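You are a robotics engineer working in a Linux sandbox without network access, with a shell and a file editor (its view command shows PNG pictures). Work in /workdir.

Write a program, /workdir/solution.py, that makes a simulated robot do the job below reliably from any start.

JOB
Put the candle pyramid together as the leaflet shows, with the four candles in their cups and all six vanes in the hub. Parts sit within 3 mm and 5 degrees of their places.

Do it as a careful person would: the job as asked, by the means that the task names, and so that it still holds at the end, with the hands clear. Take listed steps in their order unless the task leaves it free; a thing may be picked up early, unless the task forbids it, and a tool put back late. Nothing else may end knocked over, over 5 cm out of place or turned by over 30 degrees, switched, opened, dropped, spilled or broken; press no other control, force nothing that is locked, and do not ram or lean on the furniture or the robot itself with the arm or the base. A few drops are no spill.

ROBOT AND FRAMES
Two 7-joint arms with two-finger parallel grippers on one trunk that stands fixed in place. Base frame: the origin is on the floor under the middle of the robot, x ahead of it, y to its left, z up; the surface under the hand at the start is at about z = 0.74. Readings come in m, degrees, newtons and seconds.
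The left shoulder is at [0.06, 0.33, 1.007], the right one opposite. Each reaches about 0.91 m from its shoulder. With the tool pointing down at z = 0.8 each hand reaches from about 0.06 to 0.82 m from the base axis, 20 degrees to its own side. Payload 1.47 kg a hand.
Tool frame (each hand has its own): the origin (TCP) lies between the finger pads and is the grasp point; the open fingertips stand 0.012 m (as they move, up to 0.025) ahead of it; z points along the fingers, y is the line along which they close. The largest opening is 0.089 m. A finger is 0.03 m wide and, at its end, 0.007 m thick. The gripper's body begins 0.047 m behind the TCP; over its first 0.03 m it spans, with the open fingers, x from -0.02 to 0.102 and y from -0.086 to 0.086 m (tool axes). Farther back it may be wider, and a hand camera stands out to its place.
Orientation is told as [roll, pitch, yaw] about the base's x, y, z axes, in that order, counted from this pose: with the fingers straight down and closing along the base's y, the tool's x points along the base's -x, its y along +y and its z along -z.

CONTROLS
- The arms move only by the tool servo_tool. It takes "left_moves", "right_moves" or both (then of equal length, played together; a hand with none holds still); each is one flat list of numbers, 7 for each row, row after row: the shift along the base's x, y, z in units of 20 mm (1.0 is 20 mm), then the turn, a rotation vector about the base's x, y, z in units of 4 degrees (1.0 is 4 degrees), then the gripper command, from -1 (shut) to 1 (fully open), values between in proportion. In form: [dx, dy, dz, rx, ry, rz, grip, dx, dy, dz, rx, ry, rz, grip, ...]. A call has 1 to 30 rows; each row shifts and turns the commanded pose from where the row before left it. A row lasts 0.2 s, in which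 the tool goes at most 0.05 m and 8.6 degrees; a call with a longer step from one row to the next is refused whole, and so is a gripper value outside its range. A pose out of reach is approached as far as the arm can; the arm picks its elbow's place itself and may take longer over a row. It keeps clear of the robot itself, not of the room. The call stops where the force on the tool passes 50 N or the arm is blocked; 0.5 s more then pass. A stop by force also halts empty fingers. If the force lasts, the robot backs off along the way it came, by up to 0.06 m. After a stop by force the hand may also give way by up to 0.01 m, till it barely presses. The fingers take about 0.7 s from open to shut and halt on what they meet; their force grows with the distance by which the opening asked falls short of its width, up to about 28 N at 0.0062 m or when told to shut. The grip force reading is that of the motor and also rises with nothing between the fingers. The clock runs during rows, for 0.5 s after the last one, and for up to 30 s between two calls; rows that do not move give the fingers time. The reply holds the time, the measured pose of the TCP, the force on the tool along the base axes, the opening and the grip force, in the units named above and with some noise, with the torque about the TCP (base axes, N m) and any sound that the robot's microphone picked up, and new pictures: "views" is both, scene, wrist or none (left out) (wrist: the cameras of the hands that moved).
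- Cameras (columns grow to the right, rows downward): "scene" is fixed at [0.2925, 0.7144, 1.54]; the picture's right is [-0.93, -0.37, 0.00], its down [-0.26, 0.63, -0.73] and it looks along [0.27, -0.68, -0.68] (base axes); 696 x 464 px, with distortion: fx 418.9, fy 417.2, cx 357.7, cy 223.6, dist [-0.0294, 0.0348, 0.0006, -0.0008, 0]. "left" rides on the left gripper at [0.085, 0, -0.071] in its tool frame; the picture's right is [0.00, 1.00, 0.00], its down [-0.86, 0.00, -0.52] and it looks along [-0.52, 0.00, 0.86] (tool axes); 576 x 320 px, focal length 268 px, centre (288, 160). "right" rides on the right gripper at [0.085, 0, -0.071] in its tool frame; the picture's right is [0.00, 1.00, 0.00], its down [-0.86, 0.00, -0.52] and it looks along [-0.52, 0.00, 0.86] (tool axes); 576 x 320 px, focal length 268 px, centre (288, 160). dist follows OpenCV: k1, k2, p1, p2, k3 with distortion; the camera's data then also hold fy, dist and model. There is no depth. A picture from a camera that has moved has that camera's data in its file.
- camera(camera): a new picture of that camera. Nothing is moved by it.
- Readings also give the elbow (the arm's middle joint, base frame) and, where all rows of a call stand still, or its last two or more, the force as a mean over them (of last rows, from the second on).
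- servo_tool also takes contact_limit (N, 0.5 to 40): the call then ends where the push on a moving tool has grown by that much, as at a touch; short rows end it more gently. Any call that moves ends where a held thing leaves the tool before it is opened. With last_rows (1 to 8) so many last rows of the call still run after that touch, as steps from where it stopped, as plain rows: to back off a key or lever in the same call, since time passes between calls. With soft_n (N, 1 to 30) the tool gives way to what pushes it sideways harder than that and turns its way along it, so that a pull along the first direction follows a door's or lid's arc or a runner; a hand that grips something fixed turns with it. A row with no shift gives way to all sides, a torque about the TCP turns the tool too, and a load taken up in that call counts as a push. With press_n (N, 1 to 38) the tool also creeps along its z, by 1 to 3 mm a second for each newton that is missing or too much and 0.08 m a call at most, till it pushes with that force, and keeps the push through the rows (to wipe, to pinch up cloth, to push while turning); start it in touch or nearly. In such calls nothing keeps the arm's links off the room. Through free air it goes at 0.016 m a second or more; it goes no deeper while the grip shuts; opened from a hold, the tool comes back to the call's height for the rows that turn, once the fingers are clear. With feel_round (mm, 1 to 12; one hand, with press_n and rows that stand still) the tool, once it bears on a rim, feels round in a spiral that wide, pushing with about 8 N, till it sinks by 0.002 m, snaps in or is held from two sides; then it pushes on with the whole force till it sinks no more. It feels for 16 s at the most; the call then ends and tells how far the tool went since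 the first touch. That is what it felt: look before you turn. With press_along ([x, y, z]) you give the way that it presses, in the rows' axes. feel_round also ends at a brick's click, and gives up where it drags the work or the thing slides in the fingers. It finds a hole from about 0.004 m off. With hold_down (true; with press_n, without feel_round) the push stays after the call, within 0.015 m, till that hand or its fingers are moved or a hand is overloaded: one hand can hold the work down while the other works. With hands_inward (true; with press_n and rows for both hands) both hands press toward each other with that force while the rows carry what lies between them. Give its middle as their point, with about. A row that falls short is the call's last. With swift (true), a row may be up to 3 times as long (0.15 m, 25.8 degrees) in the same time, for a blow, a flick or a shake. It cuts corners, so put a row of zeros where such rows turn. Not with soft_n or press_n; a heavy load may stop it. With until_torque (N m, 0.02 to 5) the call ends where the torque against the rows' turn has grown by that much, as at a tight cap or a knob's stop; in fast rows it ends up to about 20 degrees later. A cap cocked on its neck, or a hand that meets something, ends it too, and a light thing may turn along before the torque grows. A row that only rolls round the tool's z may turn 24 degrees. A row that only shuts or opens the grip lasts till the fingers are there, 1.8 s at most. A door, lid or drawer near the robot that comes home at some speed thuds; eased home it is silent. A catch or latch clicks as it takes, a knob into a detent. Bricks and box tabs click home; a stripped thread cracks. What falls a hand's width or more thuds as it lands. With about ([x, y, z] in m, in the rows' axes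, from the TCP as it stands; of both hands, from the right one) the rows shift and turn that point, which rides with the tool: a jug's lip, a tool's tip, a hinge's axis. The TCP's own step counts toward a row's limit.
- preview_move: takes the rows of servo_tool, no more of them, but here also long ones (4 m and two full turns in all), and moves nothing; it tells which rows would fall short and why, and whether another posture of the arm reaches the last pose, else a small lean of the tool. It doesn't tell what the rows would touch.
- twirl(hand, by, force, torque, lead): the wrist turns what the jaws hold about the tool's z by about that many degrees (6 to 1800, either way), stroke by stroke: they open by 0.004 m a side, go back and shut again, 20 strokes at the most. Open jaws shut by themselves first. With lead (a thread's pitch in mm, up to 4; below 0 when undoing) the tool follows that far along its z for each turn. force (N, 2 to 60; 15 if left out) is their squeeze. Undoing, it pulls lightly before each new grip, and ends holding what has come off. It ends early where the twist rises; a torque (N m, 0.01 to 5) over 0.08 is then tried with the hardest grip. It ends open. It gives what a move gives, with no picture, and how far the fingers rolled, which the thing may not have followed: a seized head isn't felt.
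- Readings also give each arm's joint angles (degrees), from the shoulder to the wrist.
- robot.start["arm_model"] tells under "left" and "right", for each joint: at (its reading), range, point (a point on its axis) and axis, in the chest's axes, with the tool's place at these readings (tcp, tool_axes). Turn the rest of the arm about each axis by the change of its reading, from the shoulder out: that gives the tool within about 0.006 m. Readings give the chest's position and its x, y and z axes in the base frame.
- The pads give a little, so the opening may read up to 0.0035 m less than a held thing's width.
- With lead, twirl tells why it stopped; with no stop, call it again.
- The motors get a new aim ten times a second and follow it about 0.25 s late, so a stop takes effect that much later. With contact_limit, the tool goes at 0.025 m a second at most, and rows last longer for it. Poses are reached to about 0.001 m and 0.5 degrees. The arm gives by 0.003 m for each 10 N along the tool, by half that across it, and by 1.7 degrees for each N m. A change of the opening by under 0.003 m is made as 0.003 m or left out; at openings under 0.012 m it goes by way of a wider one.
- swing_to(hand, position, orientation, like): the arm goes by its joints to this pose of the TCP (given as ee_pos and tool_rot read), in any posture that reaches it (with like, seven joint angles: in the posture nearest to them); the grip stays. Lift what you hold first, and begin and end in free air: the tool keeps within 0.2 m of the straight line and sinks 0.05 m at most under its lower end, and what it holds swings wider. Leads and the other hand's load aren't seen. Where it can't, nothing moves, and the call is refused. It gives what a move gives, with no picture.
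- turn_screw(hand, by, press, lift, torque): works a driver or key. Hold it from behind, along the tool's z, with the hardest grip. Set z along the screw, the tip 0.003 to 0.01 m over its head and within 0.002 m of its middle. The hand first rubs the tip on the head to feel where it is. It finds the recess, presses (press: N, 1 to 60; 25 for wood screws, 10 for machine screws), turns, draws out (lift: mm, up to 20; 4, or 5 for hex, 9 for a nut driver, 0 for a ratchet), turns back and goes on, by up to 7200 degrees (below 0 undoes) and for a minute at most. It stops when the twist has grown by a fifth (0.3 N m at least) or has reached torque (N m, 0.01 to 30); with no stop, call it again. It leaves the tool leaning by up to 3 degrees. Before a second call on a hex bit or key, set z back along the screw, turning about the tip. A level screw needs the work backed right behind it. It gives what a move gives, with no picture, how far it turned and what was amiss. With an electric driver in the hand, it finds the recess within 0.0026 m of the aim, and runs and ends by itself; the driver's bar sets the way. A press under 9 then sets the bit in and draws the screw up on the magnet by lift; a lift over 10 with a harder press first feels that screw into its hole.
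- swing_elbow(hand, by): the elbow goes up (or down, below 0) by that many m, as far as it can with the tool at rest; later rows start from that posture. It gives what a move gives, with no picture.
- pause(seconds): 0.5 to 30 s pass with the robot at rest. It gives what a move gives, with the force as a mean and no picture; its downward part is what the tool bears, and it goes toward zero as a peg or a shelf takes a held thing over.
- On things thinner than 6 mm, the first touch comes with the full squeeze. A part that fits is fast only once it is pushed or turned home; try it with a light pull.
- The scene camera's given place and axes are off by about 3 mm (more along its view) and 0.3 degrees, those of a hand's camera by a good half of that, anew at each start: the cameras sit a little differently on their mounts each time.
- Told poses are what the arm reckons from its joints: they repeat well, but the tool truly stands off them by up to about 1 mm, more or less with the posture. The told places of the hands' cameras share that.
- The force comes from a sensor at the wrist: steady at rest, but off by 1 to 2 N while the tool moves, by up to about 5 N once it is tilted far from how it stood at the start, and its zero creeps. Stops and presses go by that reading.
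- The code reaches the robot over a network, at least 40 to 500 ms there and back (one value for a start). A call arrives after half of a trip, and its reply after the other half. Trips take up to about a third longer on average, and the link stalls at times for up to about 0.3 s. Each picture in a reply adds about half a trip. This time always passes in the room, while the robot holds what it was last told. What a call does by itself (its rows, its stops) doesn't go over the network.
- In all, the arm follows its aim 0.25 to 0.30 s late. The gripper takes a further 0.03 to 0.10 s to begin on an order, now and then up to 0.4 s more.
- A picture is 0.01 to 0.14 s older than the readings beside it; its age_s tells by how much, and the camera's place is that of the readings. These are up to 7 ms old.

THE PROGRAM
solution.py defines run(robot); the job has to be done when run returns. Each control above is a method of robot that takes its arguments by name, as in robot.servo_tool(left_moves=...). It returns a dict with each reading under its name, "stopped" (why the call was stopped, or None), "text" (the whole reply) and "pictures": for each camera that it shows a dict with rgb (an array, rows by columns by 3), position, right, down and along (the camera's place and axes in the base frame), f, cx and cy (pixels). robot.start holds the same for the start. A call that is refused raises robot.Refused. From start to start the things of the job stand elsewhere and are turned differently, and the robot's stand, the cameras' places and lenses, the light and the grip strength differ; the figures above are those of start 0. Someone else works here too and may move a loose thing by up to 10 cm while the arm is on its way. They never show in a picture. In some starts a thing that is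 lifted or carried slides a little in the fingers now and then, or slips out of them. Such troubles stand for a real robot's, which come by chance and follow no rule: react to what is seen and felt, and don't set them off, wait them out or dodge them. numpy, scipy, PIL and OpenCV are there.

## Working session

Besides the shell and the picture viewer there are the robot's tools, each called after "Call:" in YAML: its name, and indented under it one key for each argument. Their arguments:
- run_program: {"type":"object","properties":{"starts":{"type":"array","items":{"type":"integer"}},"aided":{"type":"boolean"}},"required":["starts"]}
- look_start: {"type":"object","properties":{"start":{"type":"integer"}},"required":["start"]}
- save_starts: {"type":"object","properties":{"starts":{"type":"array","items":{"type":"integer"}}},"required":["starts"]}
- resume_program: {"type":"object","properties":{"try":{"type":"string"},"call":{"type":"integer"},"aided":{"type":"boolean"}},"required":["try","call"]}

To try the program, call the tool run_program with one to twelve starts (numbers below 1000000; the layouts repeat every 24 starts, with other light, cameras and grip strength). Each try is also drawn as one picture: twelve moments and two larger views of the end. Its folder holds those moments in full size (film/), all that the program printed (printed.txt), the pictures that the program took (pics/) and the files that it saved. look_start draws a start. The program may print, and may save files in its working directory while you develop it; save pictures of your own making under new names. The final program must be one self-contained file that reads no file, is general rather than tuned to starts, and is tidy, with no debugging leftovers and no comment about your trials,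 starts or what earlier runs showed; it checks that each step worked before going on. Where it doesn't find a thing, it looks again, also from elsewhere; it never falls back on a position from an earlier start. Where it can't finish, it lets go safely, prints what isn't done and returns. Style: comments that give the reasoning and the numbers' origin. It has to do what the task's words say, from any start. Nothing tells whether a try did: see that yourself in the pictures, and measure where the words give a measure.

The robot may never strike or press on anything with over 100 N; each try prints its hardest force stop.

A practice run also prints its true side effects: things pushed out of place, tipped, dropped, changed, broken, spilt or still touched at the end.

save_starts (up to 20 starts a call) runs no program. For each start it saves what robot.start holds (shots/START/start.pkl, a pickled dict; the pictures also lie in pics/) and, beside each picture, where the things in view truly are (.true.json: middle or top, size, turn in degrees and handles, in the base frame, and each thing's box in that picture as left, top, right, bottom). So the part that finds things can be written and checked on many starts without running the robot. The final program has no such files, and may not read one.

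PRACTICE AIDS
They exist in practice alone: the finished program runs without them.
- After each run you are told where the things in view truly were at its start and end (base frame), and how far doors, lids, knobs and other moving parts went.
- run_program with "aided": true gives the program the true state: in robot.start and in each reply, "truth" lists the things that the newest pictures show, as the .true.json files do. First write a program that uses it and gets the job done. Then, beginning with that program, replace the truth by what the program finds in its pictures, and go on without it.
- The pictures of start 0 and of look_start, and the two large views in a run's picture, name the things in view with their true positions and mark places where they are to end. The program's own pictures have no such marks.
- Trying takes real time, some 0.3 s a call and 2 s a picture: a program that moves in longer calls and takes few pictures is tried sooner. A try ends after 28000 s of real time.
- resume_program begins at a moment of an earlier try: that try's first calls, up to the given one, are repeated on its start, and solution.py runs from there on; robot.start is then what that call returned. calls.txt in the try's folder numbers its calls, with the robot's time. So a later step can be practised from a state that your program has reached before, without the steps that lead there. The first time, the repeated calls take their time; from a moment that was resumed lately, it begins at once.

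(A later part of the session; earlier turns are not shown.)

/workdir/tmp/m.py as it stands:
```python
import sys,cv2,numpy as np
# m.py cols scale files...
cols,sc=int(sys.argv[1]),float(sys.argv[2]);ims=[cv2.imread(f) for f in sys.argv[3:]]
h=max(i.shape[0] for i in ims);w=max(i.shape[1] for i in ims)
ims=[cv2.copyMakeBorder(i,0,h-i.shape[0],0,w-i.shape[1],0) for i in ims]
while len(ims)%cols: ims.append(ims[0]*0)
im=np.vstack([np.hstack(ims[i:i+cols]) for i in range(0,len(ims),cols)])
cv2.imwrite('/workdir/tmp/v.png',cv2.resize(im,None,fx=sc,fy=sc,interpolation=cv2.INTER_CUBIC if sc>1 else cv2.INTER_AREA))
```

Call:
run_program:
  starts: [9000,9001,9002,9003,9004,9005,9006,9007,9008,9009,9010,9011]

```text
start 9000: the program ran to its end; ended at 1293 s after 688 calls; force stops 0; side effects: none; picture: runs/067_start9000/film.png
truly, at the start (base frame, m): pyramid base middle [0.532, -0.1, 0.764], turned -97.0 degrees; turntable middle [0.677, -0.291, 0.854], turned -89.0 degrees; wooden fir tree middle [0.518, -0.291, 0.777], turned 148.0 degrees; pillar middle [0.725, -0.403, 0.825], turned -65.0 degrees; pillar middle [0.746, -0.448, 0.825], turned -65.0 degrees; bridge bar middle [0.418, 0.136, 0.747], turned 54.0 degrees; candle middle [0.517, -0.399, 0.781], turned -89.0 degrees; candle middle [0.563, -0.398, 0.781], turned -89.0 degrees; candle middle [0.518, -0.445, 0.781], turned -89.0 degrees; candle middle [0.564, -0.444, 0.781], turned -89.0 degrees; vane hub middle [0.567, 0.102, 0.765], turned -98.0 degrees; vane middle [0.676, 0.446, 0.753], turned -10.0 degrees; vane middle [0.561, 0.2, 0.753], turned -171.0 degrees; vane middle [0.723, 0.221, 0.763], turned 0.0 degrees; vane middle [0.723, 0.169, 0.763], turned 0.0 degrees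; vane middle [0.488, 0.361, 0.753], turned -148.0 degrees
truly, at the end (base frame, m): pyramid base middle [0.532, -0.1, 0.764], turned -97.0 degrees; turntable middle [0.532, -0.1, 0.872], turned -70.0 degrees; wooden fir tree middle [0.532, -0.101, 0.855], turned 164.0 degrees; pillar middle [0.542, -0.022, 0.844], turned -52.0 degrees; pillar middle [0.522, -0.177, 0.844], turned -37.0 degrees; bridge bar middle [0.532, -0.1, 0.914], turned 82.0 degrees; candle middle [0.59, -0.159, 0.799], turned -52.0 degrees; candle middle [0.474, -0.041, 0.799], turned -6.0 degrees; candle middle [0.604, -0.057, 0.799], turned -14.0 degrees; candle middle [0.461, -0.142, 0.799], turned 60.0 degrees; vane hub middle [0.532, -0.101, 0.966], turned 7.0 degrees; vane middle [0.453, -0.111, 0.965], turned -173.0 degrees; vane middle [0.61, -0.091, 0.966], turned 7.0 degrees; vane middle [0.58, -0.164, 0.965], turned -53.0 degrees; vane middle [0.563, -0.028, 0.966], turned 67.0 degrees; vane middle [0.501, -0.174, 0.965], turned -113.0 degrees
The candle pyramid is put together.

start 9001: the program ran to its end; ended at 1320 s after 757 calls; force stops 0; side effects: none; picture: runs/067_start9001/film.png
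truly, at the start (base frame, m): pyramid base middle [0.547, -0.118, 0.764], turned -88.0 degrees; turntable middle [0.82, -0.184, 0.848], turned 140.0 degrees; wooden fir tree middle [0.315, -0.231, 0.777], turned -101.0 degrees; pillar middle [0.731, -0.456, 0.825], turned -87.0 degrees; pillar middle [0.733, -0.506, 0.825], turned -87.0 degrees; bridge bar middle [0.354, 0.234, 0.747], turned -50.0 degrees; candle middle [0.497, -0.4, 0.781], turned -97.0 degrees; candle middle [0.542, -0.405, 0.781], turned -97.0 degrees; candle middle [0.491, -0.446, 0.781], turned -97.0 degrees; candle middle [0.537, -0.451, 0.781], turned -97.0 degrees; vane hub middle [0.587, 0.126, 0.765], turned -96.0 degrees; vane middle [0.723, 0.325, 0.763], turned 0.0 degrees; vane middle [0.518, 0.234, 0.753], turned -6.0 degrees; vane middle [0.723, 0.221, 0.763], turned 0.0 degrees; vane middle [0.415, 0.059, 0.754], turned -158.0 degrees; vane middle [0.723, 0.117, 0.763], turned 0.0 degrees
truly, at the end (base frame, m): pyramid base middle [0.547, -0.118, 0.764], turned -88.0 degrees; turntable middle [0.547, -0.118, 0.872], turned 154.0 degrees; wooden fir tree middle [0.547, -0.118, 0.855], turned 25.0 degrees; pillar middle [0.55, -0.196, 0.844], turned 49.0 degrees; pillar middle [0.544, -0.04, 0.844], turned -133.0 degrees; bridge bar middle [0.547, -0.118, 0.914], turned -88.0 degrees; candle middle [0.483, -0.171, 0.799], turned 51.0 degrees; candle middle [0.61, -0.064, 0.799], turned 116.0 degrees; candle middle [0.614, -0.166, 0.799], turned 132.0 degrees; candle middle [0.48, -0.069, 0.799], turned 94.0 degrees; vane hub middle [0.547, -0.117, 0.966], turned -59.0 degrees; vane middle [0.585, -0.048, 0.965], turned 61.0 degrees; vane middle [0.509, -0.187, 0.966], turned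 -119.0 degrees; vane middle [0.468, -0.119, 0.966], turned -179.0 degrees; vane middle [0.505, -0.05, 0.966], turned 121.0 degrees; vane middle [0.626, -0.116, 0.965], turned 1.0 degrees
Setback: the vane has rolled over where it was laid down.
The candle pyramid is put together.

start 9002: the program ran to its end; ended at 1169 s after 700 calls; force stops 0; side effects: none; picture: runs/067_start9002/film.png
truly, at the start (base frame, m): pyramid base middle [0.579, -0.061, 0.764], turned -83.0 degrees; turntable middle [0.829, -0.186, 0.848], turned 117.0 degrees; wooden fir tree middle [0.814, -0.367, 0.777], turned -143.0 degrees; pillar middle [0.678, -0.394, 0.825], turned -77.0 degrees; pillar middle [0.69, -0.443, 0.825], turned -77.0 degrees; bridge bar middle [0.423, 0.233, 0.747], turned -1.0 degrees; candle middle [0.438, -0.3, 0.781], turned -123.0 degrees; candle middle [0.477, -0.325, 0.781], turned -123.0 degrees; candle middle [0.413, -0.338, 0.781], turned -123.0 degrees; candle middle [0.451, -0.363, 0.781], turned -123.0 degrees; vane hub middle [0.496, 0.142, 0.765], turned -93.0 degrees; vane middle [0.838, 0.486, 0.753], turned 2.0 degrees; vane middle [0.709, 0.346, 0.763], turned 0.0 degrees; vane middle [0.709, 0.294, 0.763], turned 0.0 degrees; vane middle [0.709, 0.242, 0.763], turned 0.0 degrees; vane middle [0.394, 0.323, 0.753], turned 130.0 degrees
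truly, at the end (base frame, m): pyramid base middle [0.579, -0.061, 0.764], turned -83.0 degrees; turntable middle [0.579, -0.061, 0.872], turned -165.0 degrees; wooden fir tree middle [0.579, -0.061, 0.855], turned -135.0 degrees; pillar middle [0.589, -0.138, 0.844], turned 82.0 degrees; pillar middle [0.57, 0.017, 0.844], turned -38.0 degrees; bridge bar middle [0.579, -0.061, 0.914], turned 97.0 degrees; candle middle [0.638, -0.002, 0.799], turned -138.0 degrees; candle middle [0.521, -0.119, 0.799], turned 63.0 degrees; candle middle [0.651, -0.103, 0.799], turned -74.0 degrees; candle middle [0.509, -0.018, 0.799], turned 111.0 degrees; vane hub middle [0.579, -0.06, 0.966], turned -172.0 degrees; vane middle [0.5, -0.072, 0.965], turned -172.0 degrees; vane middle [0.529, 0.002, 0.965], turned 128.0 degrees; vane middle [0.627, -0.123, 0.966], turned -52.0 degrees; candle block middle [0.445, -0.332, 0.75], turned -124.0 degrees
The candle pyramid is put together.

start 9003: the program ran to its end; ended at 1065 s after 639 calls; force stops 0; side effects: none; picture: runs/067_start9003/film.png
truly, at the start (base frame, m): pyramid base middle [0.448, -0.117, 0.764], turned 41.0 degrees; turntable middle [0.84, -0.173, 0.848], turned -115.0 degrees; wooden fir tree middle [0.482, -0.476, 0.777], turned 76.0 degrees; pillar middle [0.695, -0.382, 0.825], turned -111.0 degrees; pillar middle [0.677, -0.429, 0.825], turned -111.0 degrees; bridge bar middle [0.46, 0.18, 0.747], turned -75.0 degrees; candle middle [0.54, -0.34, 0.781], turned -100.0 degrees; candle middle [0.585, -0.347, 0.781], turned -100.0 degrees; candle middle [0.532, -0.385, 0.781], turned -100.0 degrees; candle middle [0.577, -0.393, 0.781], turned -100.0 degrees; vane hub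 middle [0.571, 0.207, 0.765], turned -74.0 degrees; vane middle [0.669, 0.409, 0.753], turned 22.0 degrees; vane middle [0.718, 0.317, 0.763], turned -2.0 degrees; vane middle [0.717, 0.265, 0.763], turned -2.0 degrees; vane middle [0.715, 0.213, 0.763], turned -2.0 degrees; vane middle [0.437, 0.344, 0.753], turned 180.0 degrees
truly, at the end (base frame, m): pyramid base middle [0.448, -0.117, 0.764], turned 41.0 degrees; turntable middle [0.447, -0.117, 0.872], turned -80.0 degrees; wooden fir tree middle [0.447, -0.117, 0.855], turned 4.0 degrees; pillar middle [0.507, -0.066, 0.844], turned 131.0 degrees; pillar middle [0.39, -0.169, 0.844], turned -94.0 degrees; bridge bar middle [0.448, -0.117, 0.914], turned 41.0 degrees; candle middle [0.366, -0.102, 0.799], turned -44.0 degrees; candle middle [0.53, -0.132, 0.799], turned -141.0 degrees; candle middle [0.443, -0.034, 0.799], turned 86.0 degrees; candle middle [0.453, -0.2, 0.799], turned 173.0 degrees; vane hub middle [0.446, -0.117, 0.966], turned -94.0 degrees; vane middle [0.451, -0.038, 0.966], turned 86.0 degrees; vane middle [0.375, -0.152, 0.965], turned -154.0 degrees; vane middle [0.517, -0.082, 0.966], turned 26.0 degrees; vane middle [0.441, -0.196, 0.965], turned -94.0 degrees; vane middle [0.38, -0.073, 0.965], turned 146.0 degrees
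The candle pyramid is put together.

start 9004: the program ran to its end; ended at 1154 s after 681 calls; force stops 0; side effects: none; picture: runs/067_start9004/film.png
truly, at the start (base frame, m): pyramid base middle [0.417, -0.061, 0.764], turned 11.0 degrees; turntable middle [0.803, -0.25, 0.838], turned -5.0 degrees; wooden fir tree middle [0.537, -0.401, 0.777], turned 175.0 degrees; pillar middle [0.693, -0.402, 0.825], turned -117.0 degrees; pillar middle [0.671, -0.446, 0.825], turned -117.0 degrees; bridge bar middle [0.412, 0.208, 0.747], turned -84.0 degrees; candle middle [0.4, -0.351, 0.781], turned -52.0 degrees; candle middle [0.436, -0.323, 0.781], turned -52.0 degrees; candle middle [0.428, -0.387, 0.781], turned -52.0 degrees; candle middle [0.465, -0.359, 0.781], turned -52.0 degrees; vane hub middle [0.508, 0.163, 0.765], turned -110.0 degrees; vane middle [0.723, 0.375, 0.763], turned 0.0 degrees; vane middle [0.688, 0.473, 0.753], turned -23.0 degrees; vane middle [0.504, 0.302, 0.753], turned 52.0 degrees; vane middle [0.723, 0.219, 0.763], turned 0.0 degrees; vane middle [0.723, 0.167, 0.763], turned 0.0 degrees
truly, at the end (base frame, m): pyramid base middle [0.417, -0.061, 0.764], turned 11.0 degrees; turntable middle [0.417, -0.06, 0.872], turned 64.0 degrees; wooden fir tree middle [0.416, -0.061, 0.855], turned -146.0 degrees; pillar middle [0.494, -0.045, 0.844], turned 132.0 degrees; pillar middle [0.34, -0.076, 0.844], turned 172.0 degrees; bridge bar middle [0.417, -0.061, 0.914], turned -169.0 degrees; candle middle [0.354, -0.006, 0.799], turned 149.0 degrees; candle middle [0.454, 0.013, 0.799], turned -80.0 degrees; candle middle [0.48, -0.115, 0.799], turned -125.0 degrees; candle middle [0.38, -0.135, 0.799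], turned -120.0 degrees; vane hub middle [0.416, -0.06, 0.966], turned -64.0 degrees; vane middle [0.495, -0.067, 0.966], turned -4.0 degrees; vane middle [0.382, 0.011, 0.965], turned 116.0 degrees; vane middle [0.337, -0.054, 0.965], turned 176.0 degrees; vane middle [0.372, -0.126, 0.965], turned -124.0 degrees; vane middle [0.461, 0.005, 0.966], turned 56.0 degrees
Setback: the vane has slipped out of the left hand.
The candle pyramid is put together.

start 9005: the program ran to its end; ended at 1281 s after 692 calls; force stops 0; side effects: none; picture: runs/067_start9005/film.png
truly, at the start (base frame, m): pyramid base middle [0.665, 0.038, 0.764], turned -87.0 degrees; turntable middle [0.548, -0.376, 0.848], turned 176.0 degrees; wooden fir tree middle [0.443, 0.048, 0.777], turned -111.0 degrees; pillar middle [0.814, -0.282, 0.825], turned -93.0 degrees; pillar middle [0.811, -0.332, 0.825], turned -93.0 degrees; bridge bar middle [0.535, 0.3, 0.747], turned -87.0 degrees; candle middle [0.543, -0.225, 0.781], turned -69.0 degrees; candle middle [0.586, -0.208, 0.781], turned -69.0 degrees; candle middle [0.56, -0.267, 0.781], turned -69.0 degrees; candle middle [0.603, -0.251, 0.781], turned -69.0 degrees; vane hub middle [0.62, 0.243, 0.765], turned -90.0 degrees; vane middle [0.725, 0.583, 0.753], turned -168.0 degrees; vane middle [0.527, 0.456, 0.753], turned 152.0 degrees; vane middle [0.762, 0.383, 0.763], turned 4.0 degrees; vane middle [0.765, 0.331, 0.763], turned 4.0 degrees; vane middle [0.769, 0.279, 0.763], turned 4.0 degrees
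truly, at the end (base frame, m): pyramid base middle [0.665, 0.038, 0.764], turned -87.0 degrees; turntable middle [0.664, 0.038, 0.872], turned -146.0 degrees; wooden fir tree middle [0.664, 0.038, 0.855], turned -93.0 degrees; pillar middle [0.661, 0.115, 0.844], turned -56.0 degrees; pillar middle [0.668, -0.04, 0.844], turned -57.0 degrees; bridge bar middle [0.665, 0.037, 0.914], turned -87.0 degrees; candle middle [0.597, 0.086, 0.799], turned -13.0 degrees; candle middle [0.602, -0.016, 0.799], turned 14.0 degrees; candle middle [0.728, 0.092, 0.799], turned -162.0 degrees; candle middle [0.732, -0.01, 0.799], turned -77.0 degrees; vane hub middle [0.664, 0.038, 0.966], turned -57.0 degrees; vane middle [0.628, -0.033, 0.965], turned -117.0 degrees; vane middle [0.585, 0.033, 0.965], turned -177.0 degrees; vane middle [0.743, 0.042, 0.966], turned 3.0 degrees; vane middle [0.707, -0.028, 0.966], turned -57.0 degrees; vane middle [0.621, 0.104, 0.965], turned 123.0 degrees
The candle pyramid is put together.

start 9006: the program ran to its end; ended at 1301 s after 842 calls; force stops 0; side effects: none; picture: runs/067_start9006/film.png
truly, at the start (base frame, m): pyramid base middle [0.658, -0.006, 0.764], turned -83.0 degrees; turntable middle [0.742, -0.212, 0.854], turned -84.0 degrees; wooden fir tree middle [0.504, -0.198, 0.777], turned 73.0 degrees; pillar middle [0.797, -0.344, 0.825], turned -125.0 degrees; pillar middle [0.768, -0.385, 0.825], turned -125.0 degrees; bridge bar middle [0.42, 0.144, 0.747], turned 50.0 degrees; candle middle [0.472, -0.278, 0.781], turned -111.0 degrees; candle middle [0.514, -0.295, 0.781], turned -111.0 degrees; candle middle [0.455, -0.321, 0.781], turned -111.0 degrees; candle middle [0.498, -0.338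, 0.781], turned -111.0 degrees; vane hub middle [0.612, 0.28, 0.765], turned -58.0 degrees; vane middle [0.541, 0.426, 0.754], turned -87.0 degrees; vane middle [0.773, 0.373, 0.763], turned 0.0 degrees; vane middle [0.756, 0.532, 0.753], turned 99.0 degrees; vane middle [0.773, 0.269, 0.763], turned 0.0 degrees; vane middle [0.773, 0.217, 0.763], turned 0.0 degrees
truly, at the end (base frame, m): pyramid base middle [0.658, -0.006, 0.764], turned -83.0 degrees; turntable middle [0.658, -0.005, 0.872], turned 13.0 degrees; wooden fir tree middle [0.658, -0.005, 0.855], turned 89.0 degrees; pillar middle [0.648, 0.072, 0.844], turned -173.0 degrees; pillar middle [0.668, -0.083, 0.844], turned -98.0 degrees; bridge bar middle [0.658, -0.005, 0.914], turned 97.0 degrees; candle middle [0.587, 0.037, 0.799], turned -46.0 degrees; candle middle [0.716, 0.054, 0.799], turned -123.0 degrees; candle middle [0.6, -0.065, 0.799], turned 72.0 degrees; candle middle [0.73, -0.048, 0.799], turned -98.0 degrees; vane hub middle [0.657, -0.005, 0.966], turned -97.0 degrees; vane middle [0.648, -0.083, 0.966], turned -97.0 degrees; vane middle [0.594, 0.043, 0.965], turned 143.0 degrees; vane middle [0.667, 0.074, 0.964], turned 83.0 degrees; vane middle [0.73, 0.026, 0.965], turned 23.0 degrees; vane middle [0.72, -0.052, 0.966], turned -37.0 degrees
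Setback: the vane has rolled over where it was laid down.
Setback: the vane has rolled over where it was laid down.
The candle pyramid is put together.

start 9007: the program ran to its end; ended at 1231 s after 722 calls; force stops 0; side effects: none; picture: runs/067_start9007/film.png
truly, at the start (base frame, m): pyramid base middle [0.559, -0.1, 0.764], turned -86.0 degrees; turntable middle [0.74, -0.311, 0.854], turned -111.0 degrees; wooden fir tree middle [0.368, -0.131, 0.777], turned -21.0 degrees; pillar middle [0.703, -0.461, 0.825], turned -122.0 degrees; pillar middle [0.676, -0.503, 0.825], turned -122.0 degrees; bridge bar middle [0.396, 0.16, 0.747], turned 39.0 degrees; candle middle [0.468, -0.351, 0.781], turned -57.0 degrees; candle middle [0.507, -0.327, 0.781], turned -57.0 degrees; candle middle [0.493, -0.39, 0.781], turned -57.0 degrees; candle middle [0.532, -0.365, 0.781], turned -57.0 degrees; vane hub middle [0.583, 0.166, 0.765], turned -12.0 degrees; vane middle [0.723, 0.325, 0.763], turned 0.0 degrees; vane middle [0.758, 0.439, 0.753], turned 7.0 degrees; vane middle [0.723, 0.221, 0.763], turned 0.0 degrees; vane middle [0.723, 0.169, 0.763], turned 0.0 degrees; vane middle [0.471, 0.29, 0.753], turned 145.0 degrees
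truly, at the end (base frame, m): pyramid base middle [0.559, -0.1, 0.764], turned -86.0 degrees; turntable middle [0.559, -0.099, 0.872], turned 174.0 degrees; wooden fir tree middle [0.559, -0.099, 0.855], turned 11.0 degrees; pillar middle [0.554, -0.022, 0.844], turned 168.0 degrees; pillar middle [0.564, -0.178, 0.844], turned -87.0 degrees; bridge bar middle [0.559, -0.1, 0.914], turned 94.0 degrees; candle middle [0.621, -0.044, 0.799], turned 175.0 degrees; candle middle [0.497, -0.155, 0.799], turned 42.0 degrees; candle middle [0.49, -0.053, 0.799], turned -175.0 degrees; candle middle [0.628, -0.146, 0.799], turned -44.0 degrees; vane hub middle [0.56, -0.098, 0.966], turned 49.0 degrees; vane middle [0.535, -0.024, 0.965], turned 109.0 degrees; vane middle [0.613, -0.039, 0.964], turned 49.0 degrees; vane middle [0.585, -0.173, 0.966], turned -71.0 degrees; vane middle [0.638, -0.114, 0.965], turned -11.0 degrees; vane middle [0.508, -0.158, 0.967], turned -131.0 degrees
Setback: the vane has rolled over where it was laid down.
The candle pyramid is put together.

start 9008: the program ran to its end; ended at 2344 s after 1262 calls; force stops 0; side effects: none; picture: runs/067_start9008/film.png
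truly, at the start (base frame, m): pyramid base middle [0.655, -0.048, 0.764], turned -85.0 degrees; turntable middle [0.906, -0.214, 0.848], turned 31.0 degrees; wooden fir tree middle [0.521, -0.252, 0.777], turned -177.0 degrees; pillar middle [0.708, -0.407, 0.825], turned -67.0 degrees; pillar middle [0.727, -0.453, 0.825], turned -67.0 degrees; bridge bar middle [0.38, 0.132, 0.747], turned 90.0 degrees; candle middle [0.517, -0.326, 0.781], turned -93.0 degrees; candle middle [0.563, -0.328, 0.781], turned -93.0 degrees; candle middle [0.515, -0.371, 0.781], turned -93.0 degrees; candle middle [0.561, -0.374, 0.781], turned -93.0 degrees; vane hub middle [0.615, 0.166, 0.765], turned -101.0 degrees; vane middle [0.789, 0.407, 0.753], turned -101.0 degrees; vane middle [0.622, 0.358, 0.753], turned -40.0 degrees; vane middle [0.773, 0.271, 0.763], turned 0.0 degrees; vane middle [0.773, 0.219, 0.763], turned 0.0 degrees; vane middle [0.773, 0.167, 0.763], turned 0.0 degrees
truly, at the end (base frame, m): pyramid base middle [0.655, -0.048, 0.764], turned -85.0 degrees; turntable middle [0.655, -0.049, 0.872], turned 101.0 degrees; wooden fir tree middle [0.656, -0.049, 0.855], turned -167.0 degrees; pillar middle [0.661, -0.126, 0.844], turned 80.0 degrees; pillar middle [0.648, 0.029, 0.844], turned -112.0 degrees; bridge bar middle [0.655, -0.049, 0.914], turned -85.0 degrees; candle middle [0.716, 0.008, 0.799], turned -177.0 degrees; candle middle [0.586, -0.003, 0.799], turned 5.0 degrees; candle middle [0.724, -0.093, 0.799], turned 88.0 degrees; candle middle [0.594, -0.105, 0.799], turned 71.0 degrees; vane hub middle [0.656, -0.05, 0.966], turned -131.0 degrees; vane middle [0.707, 0.01, 0.966], turned 49.0 degrees; vane middle [0.604, -0.11, 0.965],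 turned -131.0 degrees; vane middle [0.682, -0.125, 0.965], turned -71.0 degrees; vane middle [0.629, 0.025, 0.966], turned 109.0 degrees; vane middle [0.734, -0.064, 0.965], turned -11.0 degrees
Setback: the vane has rolled over where it was laid down.
Setback: the tree isn't where it was seen.
Setback: the tree has slipped out of the right hand.
Setback: the bar has slipped out of the left hand.
Setback: the bar isn't in the fingers as it should be.
Setback: the bar has rolled over where it was laid down.
Setback: the hub has slipped out of the right hand.
Setback: the vane has rolled over where it was laid down.
The candle pyramid is put together.

start 9009: the program ran to its end; ended at 1268 s after 747 calls; force stops 0; side effects: none; picture: runs/067_start9009/film.png
truly, at the start (base frame, m): pyramid base middle [0.654, -0.008, 0.764], turned -98.0 degrees; turntable middle [0.715, -0.214, 0.854], turned -92.0 degrees; wooden fir tree middle [0.577, -0.396, 0.777], turned -104.0 degrees; pillar middle [0.86, -0.277, 0.825], turned -80.0 degrees; pillar middle [0.869, -0.326, 0.825], turned -80.0 degrees; bridge bar middle [0.498, 0.318, 0.747], turned -177.0 degrees; candle middle [0.434, -0.189, 0.781], turned -62.0 degrees; candle middle [0.475, -0.168, 0.781], turned -62.0 degrees; candle middle [0.455, -0.23, 0.781], turned -62.0 degrees; candle middle [0.496, -0.209, 0.781], turned -62.0 degrees; vane hub middle [0.517, 0.192, 0.765], turned 123.0 degrees; vane middle [0.773, 0.425, 0.763], turned 0.0 degrees; vane middle [0.625, 0.498, 0.753], turned 170.0 degrees; vane middle [0.583, 0.381, 0.753], turned -177.0 degrees; vane middle [0.773, 0.269, 0.763], turned 0.0 degrees; vane middle [0.773, 0.217, 0.763], turned 0.0 degrees
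truly, at the end (base frame, m): pyramid base middle [0.654, -0.008, 0.764], turned -98.0 degrees; turntable middle [0.653, -0.009, 0.872], turned -79.0 degrees; wooden fir tree middle [0.653, -0.009, 0.855], turned 165.0 degrees; pillar middle [0.664, 0.069, 0.844], turned -128.0 degrees; pillar middle [0.643, -0.085, 0.844], turned -38.0 degrees; bridge bar middle [0.654, -0.008, 0.914], turned -98.0 degrees; candle middle [0.712, -0.067, 0.799], turned 68.0 degrees; candle middle [0.582, -0.05, 0.799], turned -44.0 degrees; candle middle [0.725, 0.034, 0.799], turned -54.0 degrees; candle middle [0.595, 0.052, 0.799], turned 114.0 degrees; vane hub middle [0.653, -0.009, 0.966], turned -158.0 degrees; vane middle [0.716, -0.057, 0.966], turned -38.0 degrees; vane middle [0.58, -0.039, 0.966], turned -158.0 degrees; vane middle [0.643, -0.087, 0.966], turned -98.0 degrees; vane middle [0.726, 0.021, 0.965], turned 22.0 degrees; vane middle [0.664, 0.069, 0.965], turned 82.0 degrees
The candle pyramid is put together.

start 9010: the program ran to its end; ended at 1904 s after 1056 calls; force stops 0; side effects: none; picture: runs/067_start9010/film.png
truly, at the start (base frame, m): pyramid base middle [0.627, -0.099, 0.764], turned -87.0 degrees; turntable middle [0.89, -0.262, 0.848], turned -73.0 degrees; wooden fir tree middle [0.394, -0.446, 0.777], turned -119.0 degrees; pillar middle [0.721, -0.47, 0.825], turned -111.0 degrees; pillar middle [0.703, -0.517, 0.825], turned -111.0 degrees; bridge bar middle [0.498, 0.125, 0.747], turned -86.0 degrees; candle middle [0.508, -0.335, 0.781], turned -97.0 degrees; candle middle [0.553, -0.341, 0.781], turned -97.0 degrees; candle middle [0.502, -0.381, 0.781], turned -97.0 degrees; candle middle [0.547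, -0.387, 0.781], turned -97.0 degrees; vane hub middle [0.392, 0.037, 0.765], turned -104.0 degrees; vane middle [0.765, 0.325, 0.763], turned 1.0 degrees; vane middle [0.766, 0.273, 0.763], turned 1.0 degrees; vane middle [0.778, 0.439, 0.753], turned 56.0 degrees; vane middle [0.767, 0.169, 0.763], turned 1.0 degrees; vane middle [0.545, 0.316, 0.753], turned 71.0 degrees
truly, at the end (base frame, m): pyramid base middle [0.627, -0.099, 0.764], turned -87.0 degrees; turntable middle [0.626, -0.1, 0.872], turned -37.0 degrees; wooden fir tree middle [0.627, -0.1, 0.855], turned -82.0 degrees; pillar middle [0.623, -0.022, 0.844], turned -133.0 degrees; pillar middle [0.631, -0.177, 0.844], turned -71.0 degrees; bridge bar middle [0.627, -0.099, 0.914], turned -87.0 degrees; candle middle [0.559, -0.051, 0.799], turned 21.0 degrees; candle middle [0.694, -0.147, 0.799], turned -49.0 degrees; candle middle [0.564, -0.153, 0.799], turned 64.0 degrees; candle middle [0.69, -0.045, 0.799], turned -126.0 degrees; vane hub middle [0.626, -0.1, 0.966], turned -132.0 degrees; vane middle [0.548, -0.084, 0.965], turned 168.0 degrees; vane middle [0.703, -0.116, 0.966], turned -12.0 degrees; vane middle [0.651, -0.175, 0.965], turned -72.0 degrees; vane middle [0.601, -0.025, 0.966], turned 108.0 degrees; vane middle [0.573, -0.159, 0.965], turned -132.0 degrees
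Setback: the vane has slipped out of the right hand.
Setback: the vane has rolled over where it was laid down.
Setback: the vane isn't where it was seen.
Setback: the vane has rolled over where it was laid down.
Setback: the left hand didn't get hold of the vane.
Setback: the vane has rolled over where it was laid down.
The candle pyramid is put together.

start 9011: the program ran to its end; ended at 1275 s after 803 calls; force stops 0; side effects: none; picture: runs/067_start9011/film.png
truly, at the start (base frame, m): pyramid base middle [0.544, 0.008, 0.764], turned -90.0 degrees; turntable middle [0.698, -0.216, 0.854], turned -106.0 degrees; wooden fir tree middle [0.445, -0.163, 0.777], turned -43.0 degrees; pillar middle [0.776, -0.337, 0.825], turned -111.0 degrees; pillar middle [0.758, -0.384, 0.825], turned -111.0 degrees; bridge bar middle [0.441, 0.31, 0.747], turned 76.0 degrees; candle middle [0.539, -0.329, 0.781], turned -87.0 degrees; candle middle [0.585, -0.326, 0.781], turned -87.0 degrees; candle middle [0.542, -0.375, 0.781], turned -87.0 degrees; candle middle [0.588, -0.372, 0.781], turned -87.0 degrees; vane hub middle [0.584, 0.344, 0.765], turned 1.0 degrees; vane middle [0.688, 0.511, 0.753], turned -45.0 degrees; vane middle [0.723, 0.373, 0.763], turned 0.0 degrees; vane middle [0.723, 0.321, 0.763], turned 0.0 degrees; vane middle [0.723, 0.269, 0.763], turned 0.0 degrees; vane middle [0.723, 0.217, 0.763], turned 0.0 degrees
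truly, at the end (base frame, m): pyramid base middle [0.544, 0.008, 0.764], turned -90.0 degrees; turntable middle [0.545, 0.008, 0.872], turned -78.0 degrees; wooden fir tree middle [0.545, 0.009, 0.855], turned -180.0 degrees; pillar middle [0.545, -0.07, 0.844], turned -75.0 degrees; pillar middle [0.544, 0.086, 0.844], turned 111.0 degrees; bridge bar middle [0.545, 0.008, 0.914], turned -90.0 degrees; candle middle [0.479, -0.043, 0.799], turned -32.0 degrees; candle middle [0.479, 0.059, 0.799], turned 3.0 degrees; candle middle [0.61, 0.059, 0.799], turned -29.0 degrees; candle middle [0.61, -0.043, 0.799], turned -136.0 degrees; vane hub middle [0.545, 0.009, 0.966], turned -29.0 degrees; vane middle [0.477, -0.031, 0.966], turned -149.0 degrees; vane middle [0.613, 0.05, 0.965], turned 31.0 degrees; vane middle [0.476, 0.048, 0.966], turned 151.0 degrees
Setback: the pillar has slipped out of the right hand.
Setback: the bar has slipped out of the left hand.
Setback: the hub has slipped out of the left hand.
The candle pyramid is put together.
```

```bash
cd /workdir && f=""; for r in runs/067_*; do f="$f $(ls $r/pics/*.png | sort -V | tail -6 | head -1)"; done; echo $f; python3 tmp/m.py 3 0.9 $f; ls runs/067_start9002/pics/*.png | sort -V | tail -8
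```

```text
runs/067_start9000/pics/716_right.png runs/067_start9001/pics/787_right.png runs/067_start9002/pics/725_right.png runs/067_start9003/pics/671_right.png runs/067_start9004/pics/716_right.png runs/067_start9005/pics/721_right.png runs/067_start9006/pics/867_right.png runs/067_start9007/pics/757_right.png runs/067_start9008/pics/1297_left.png runs/067_start9009/pics/767_right.png runs/067_start9010/pics/1091_right.png runs/067_start9011/pics/837_right.png
runs/067_start9002/pics/721_right.png
runs/067_start9002/pics/722_left.png
runs/067_start9002/pics/725_right.png
runs/067_start9002/pics/726_left.png
runs/067_start9002/pics/731_right.png
runs/067_start9002/pics/734_right.png
runs/067_start9002/pics/746_left.png
runs/067_start9002/pics/752_left.png
```

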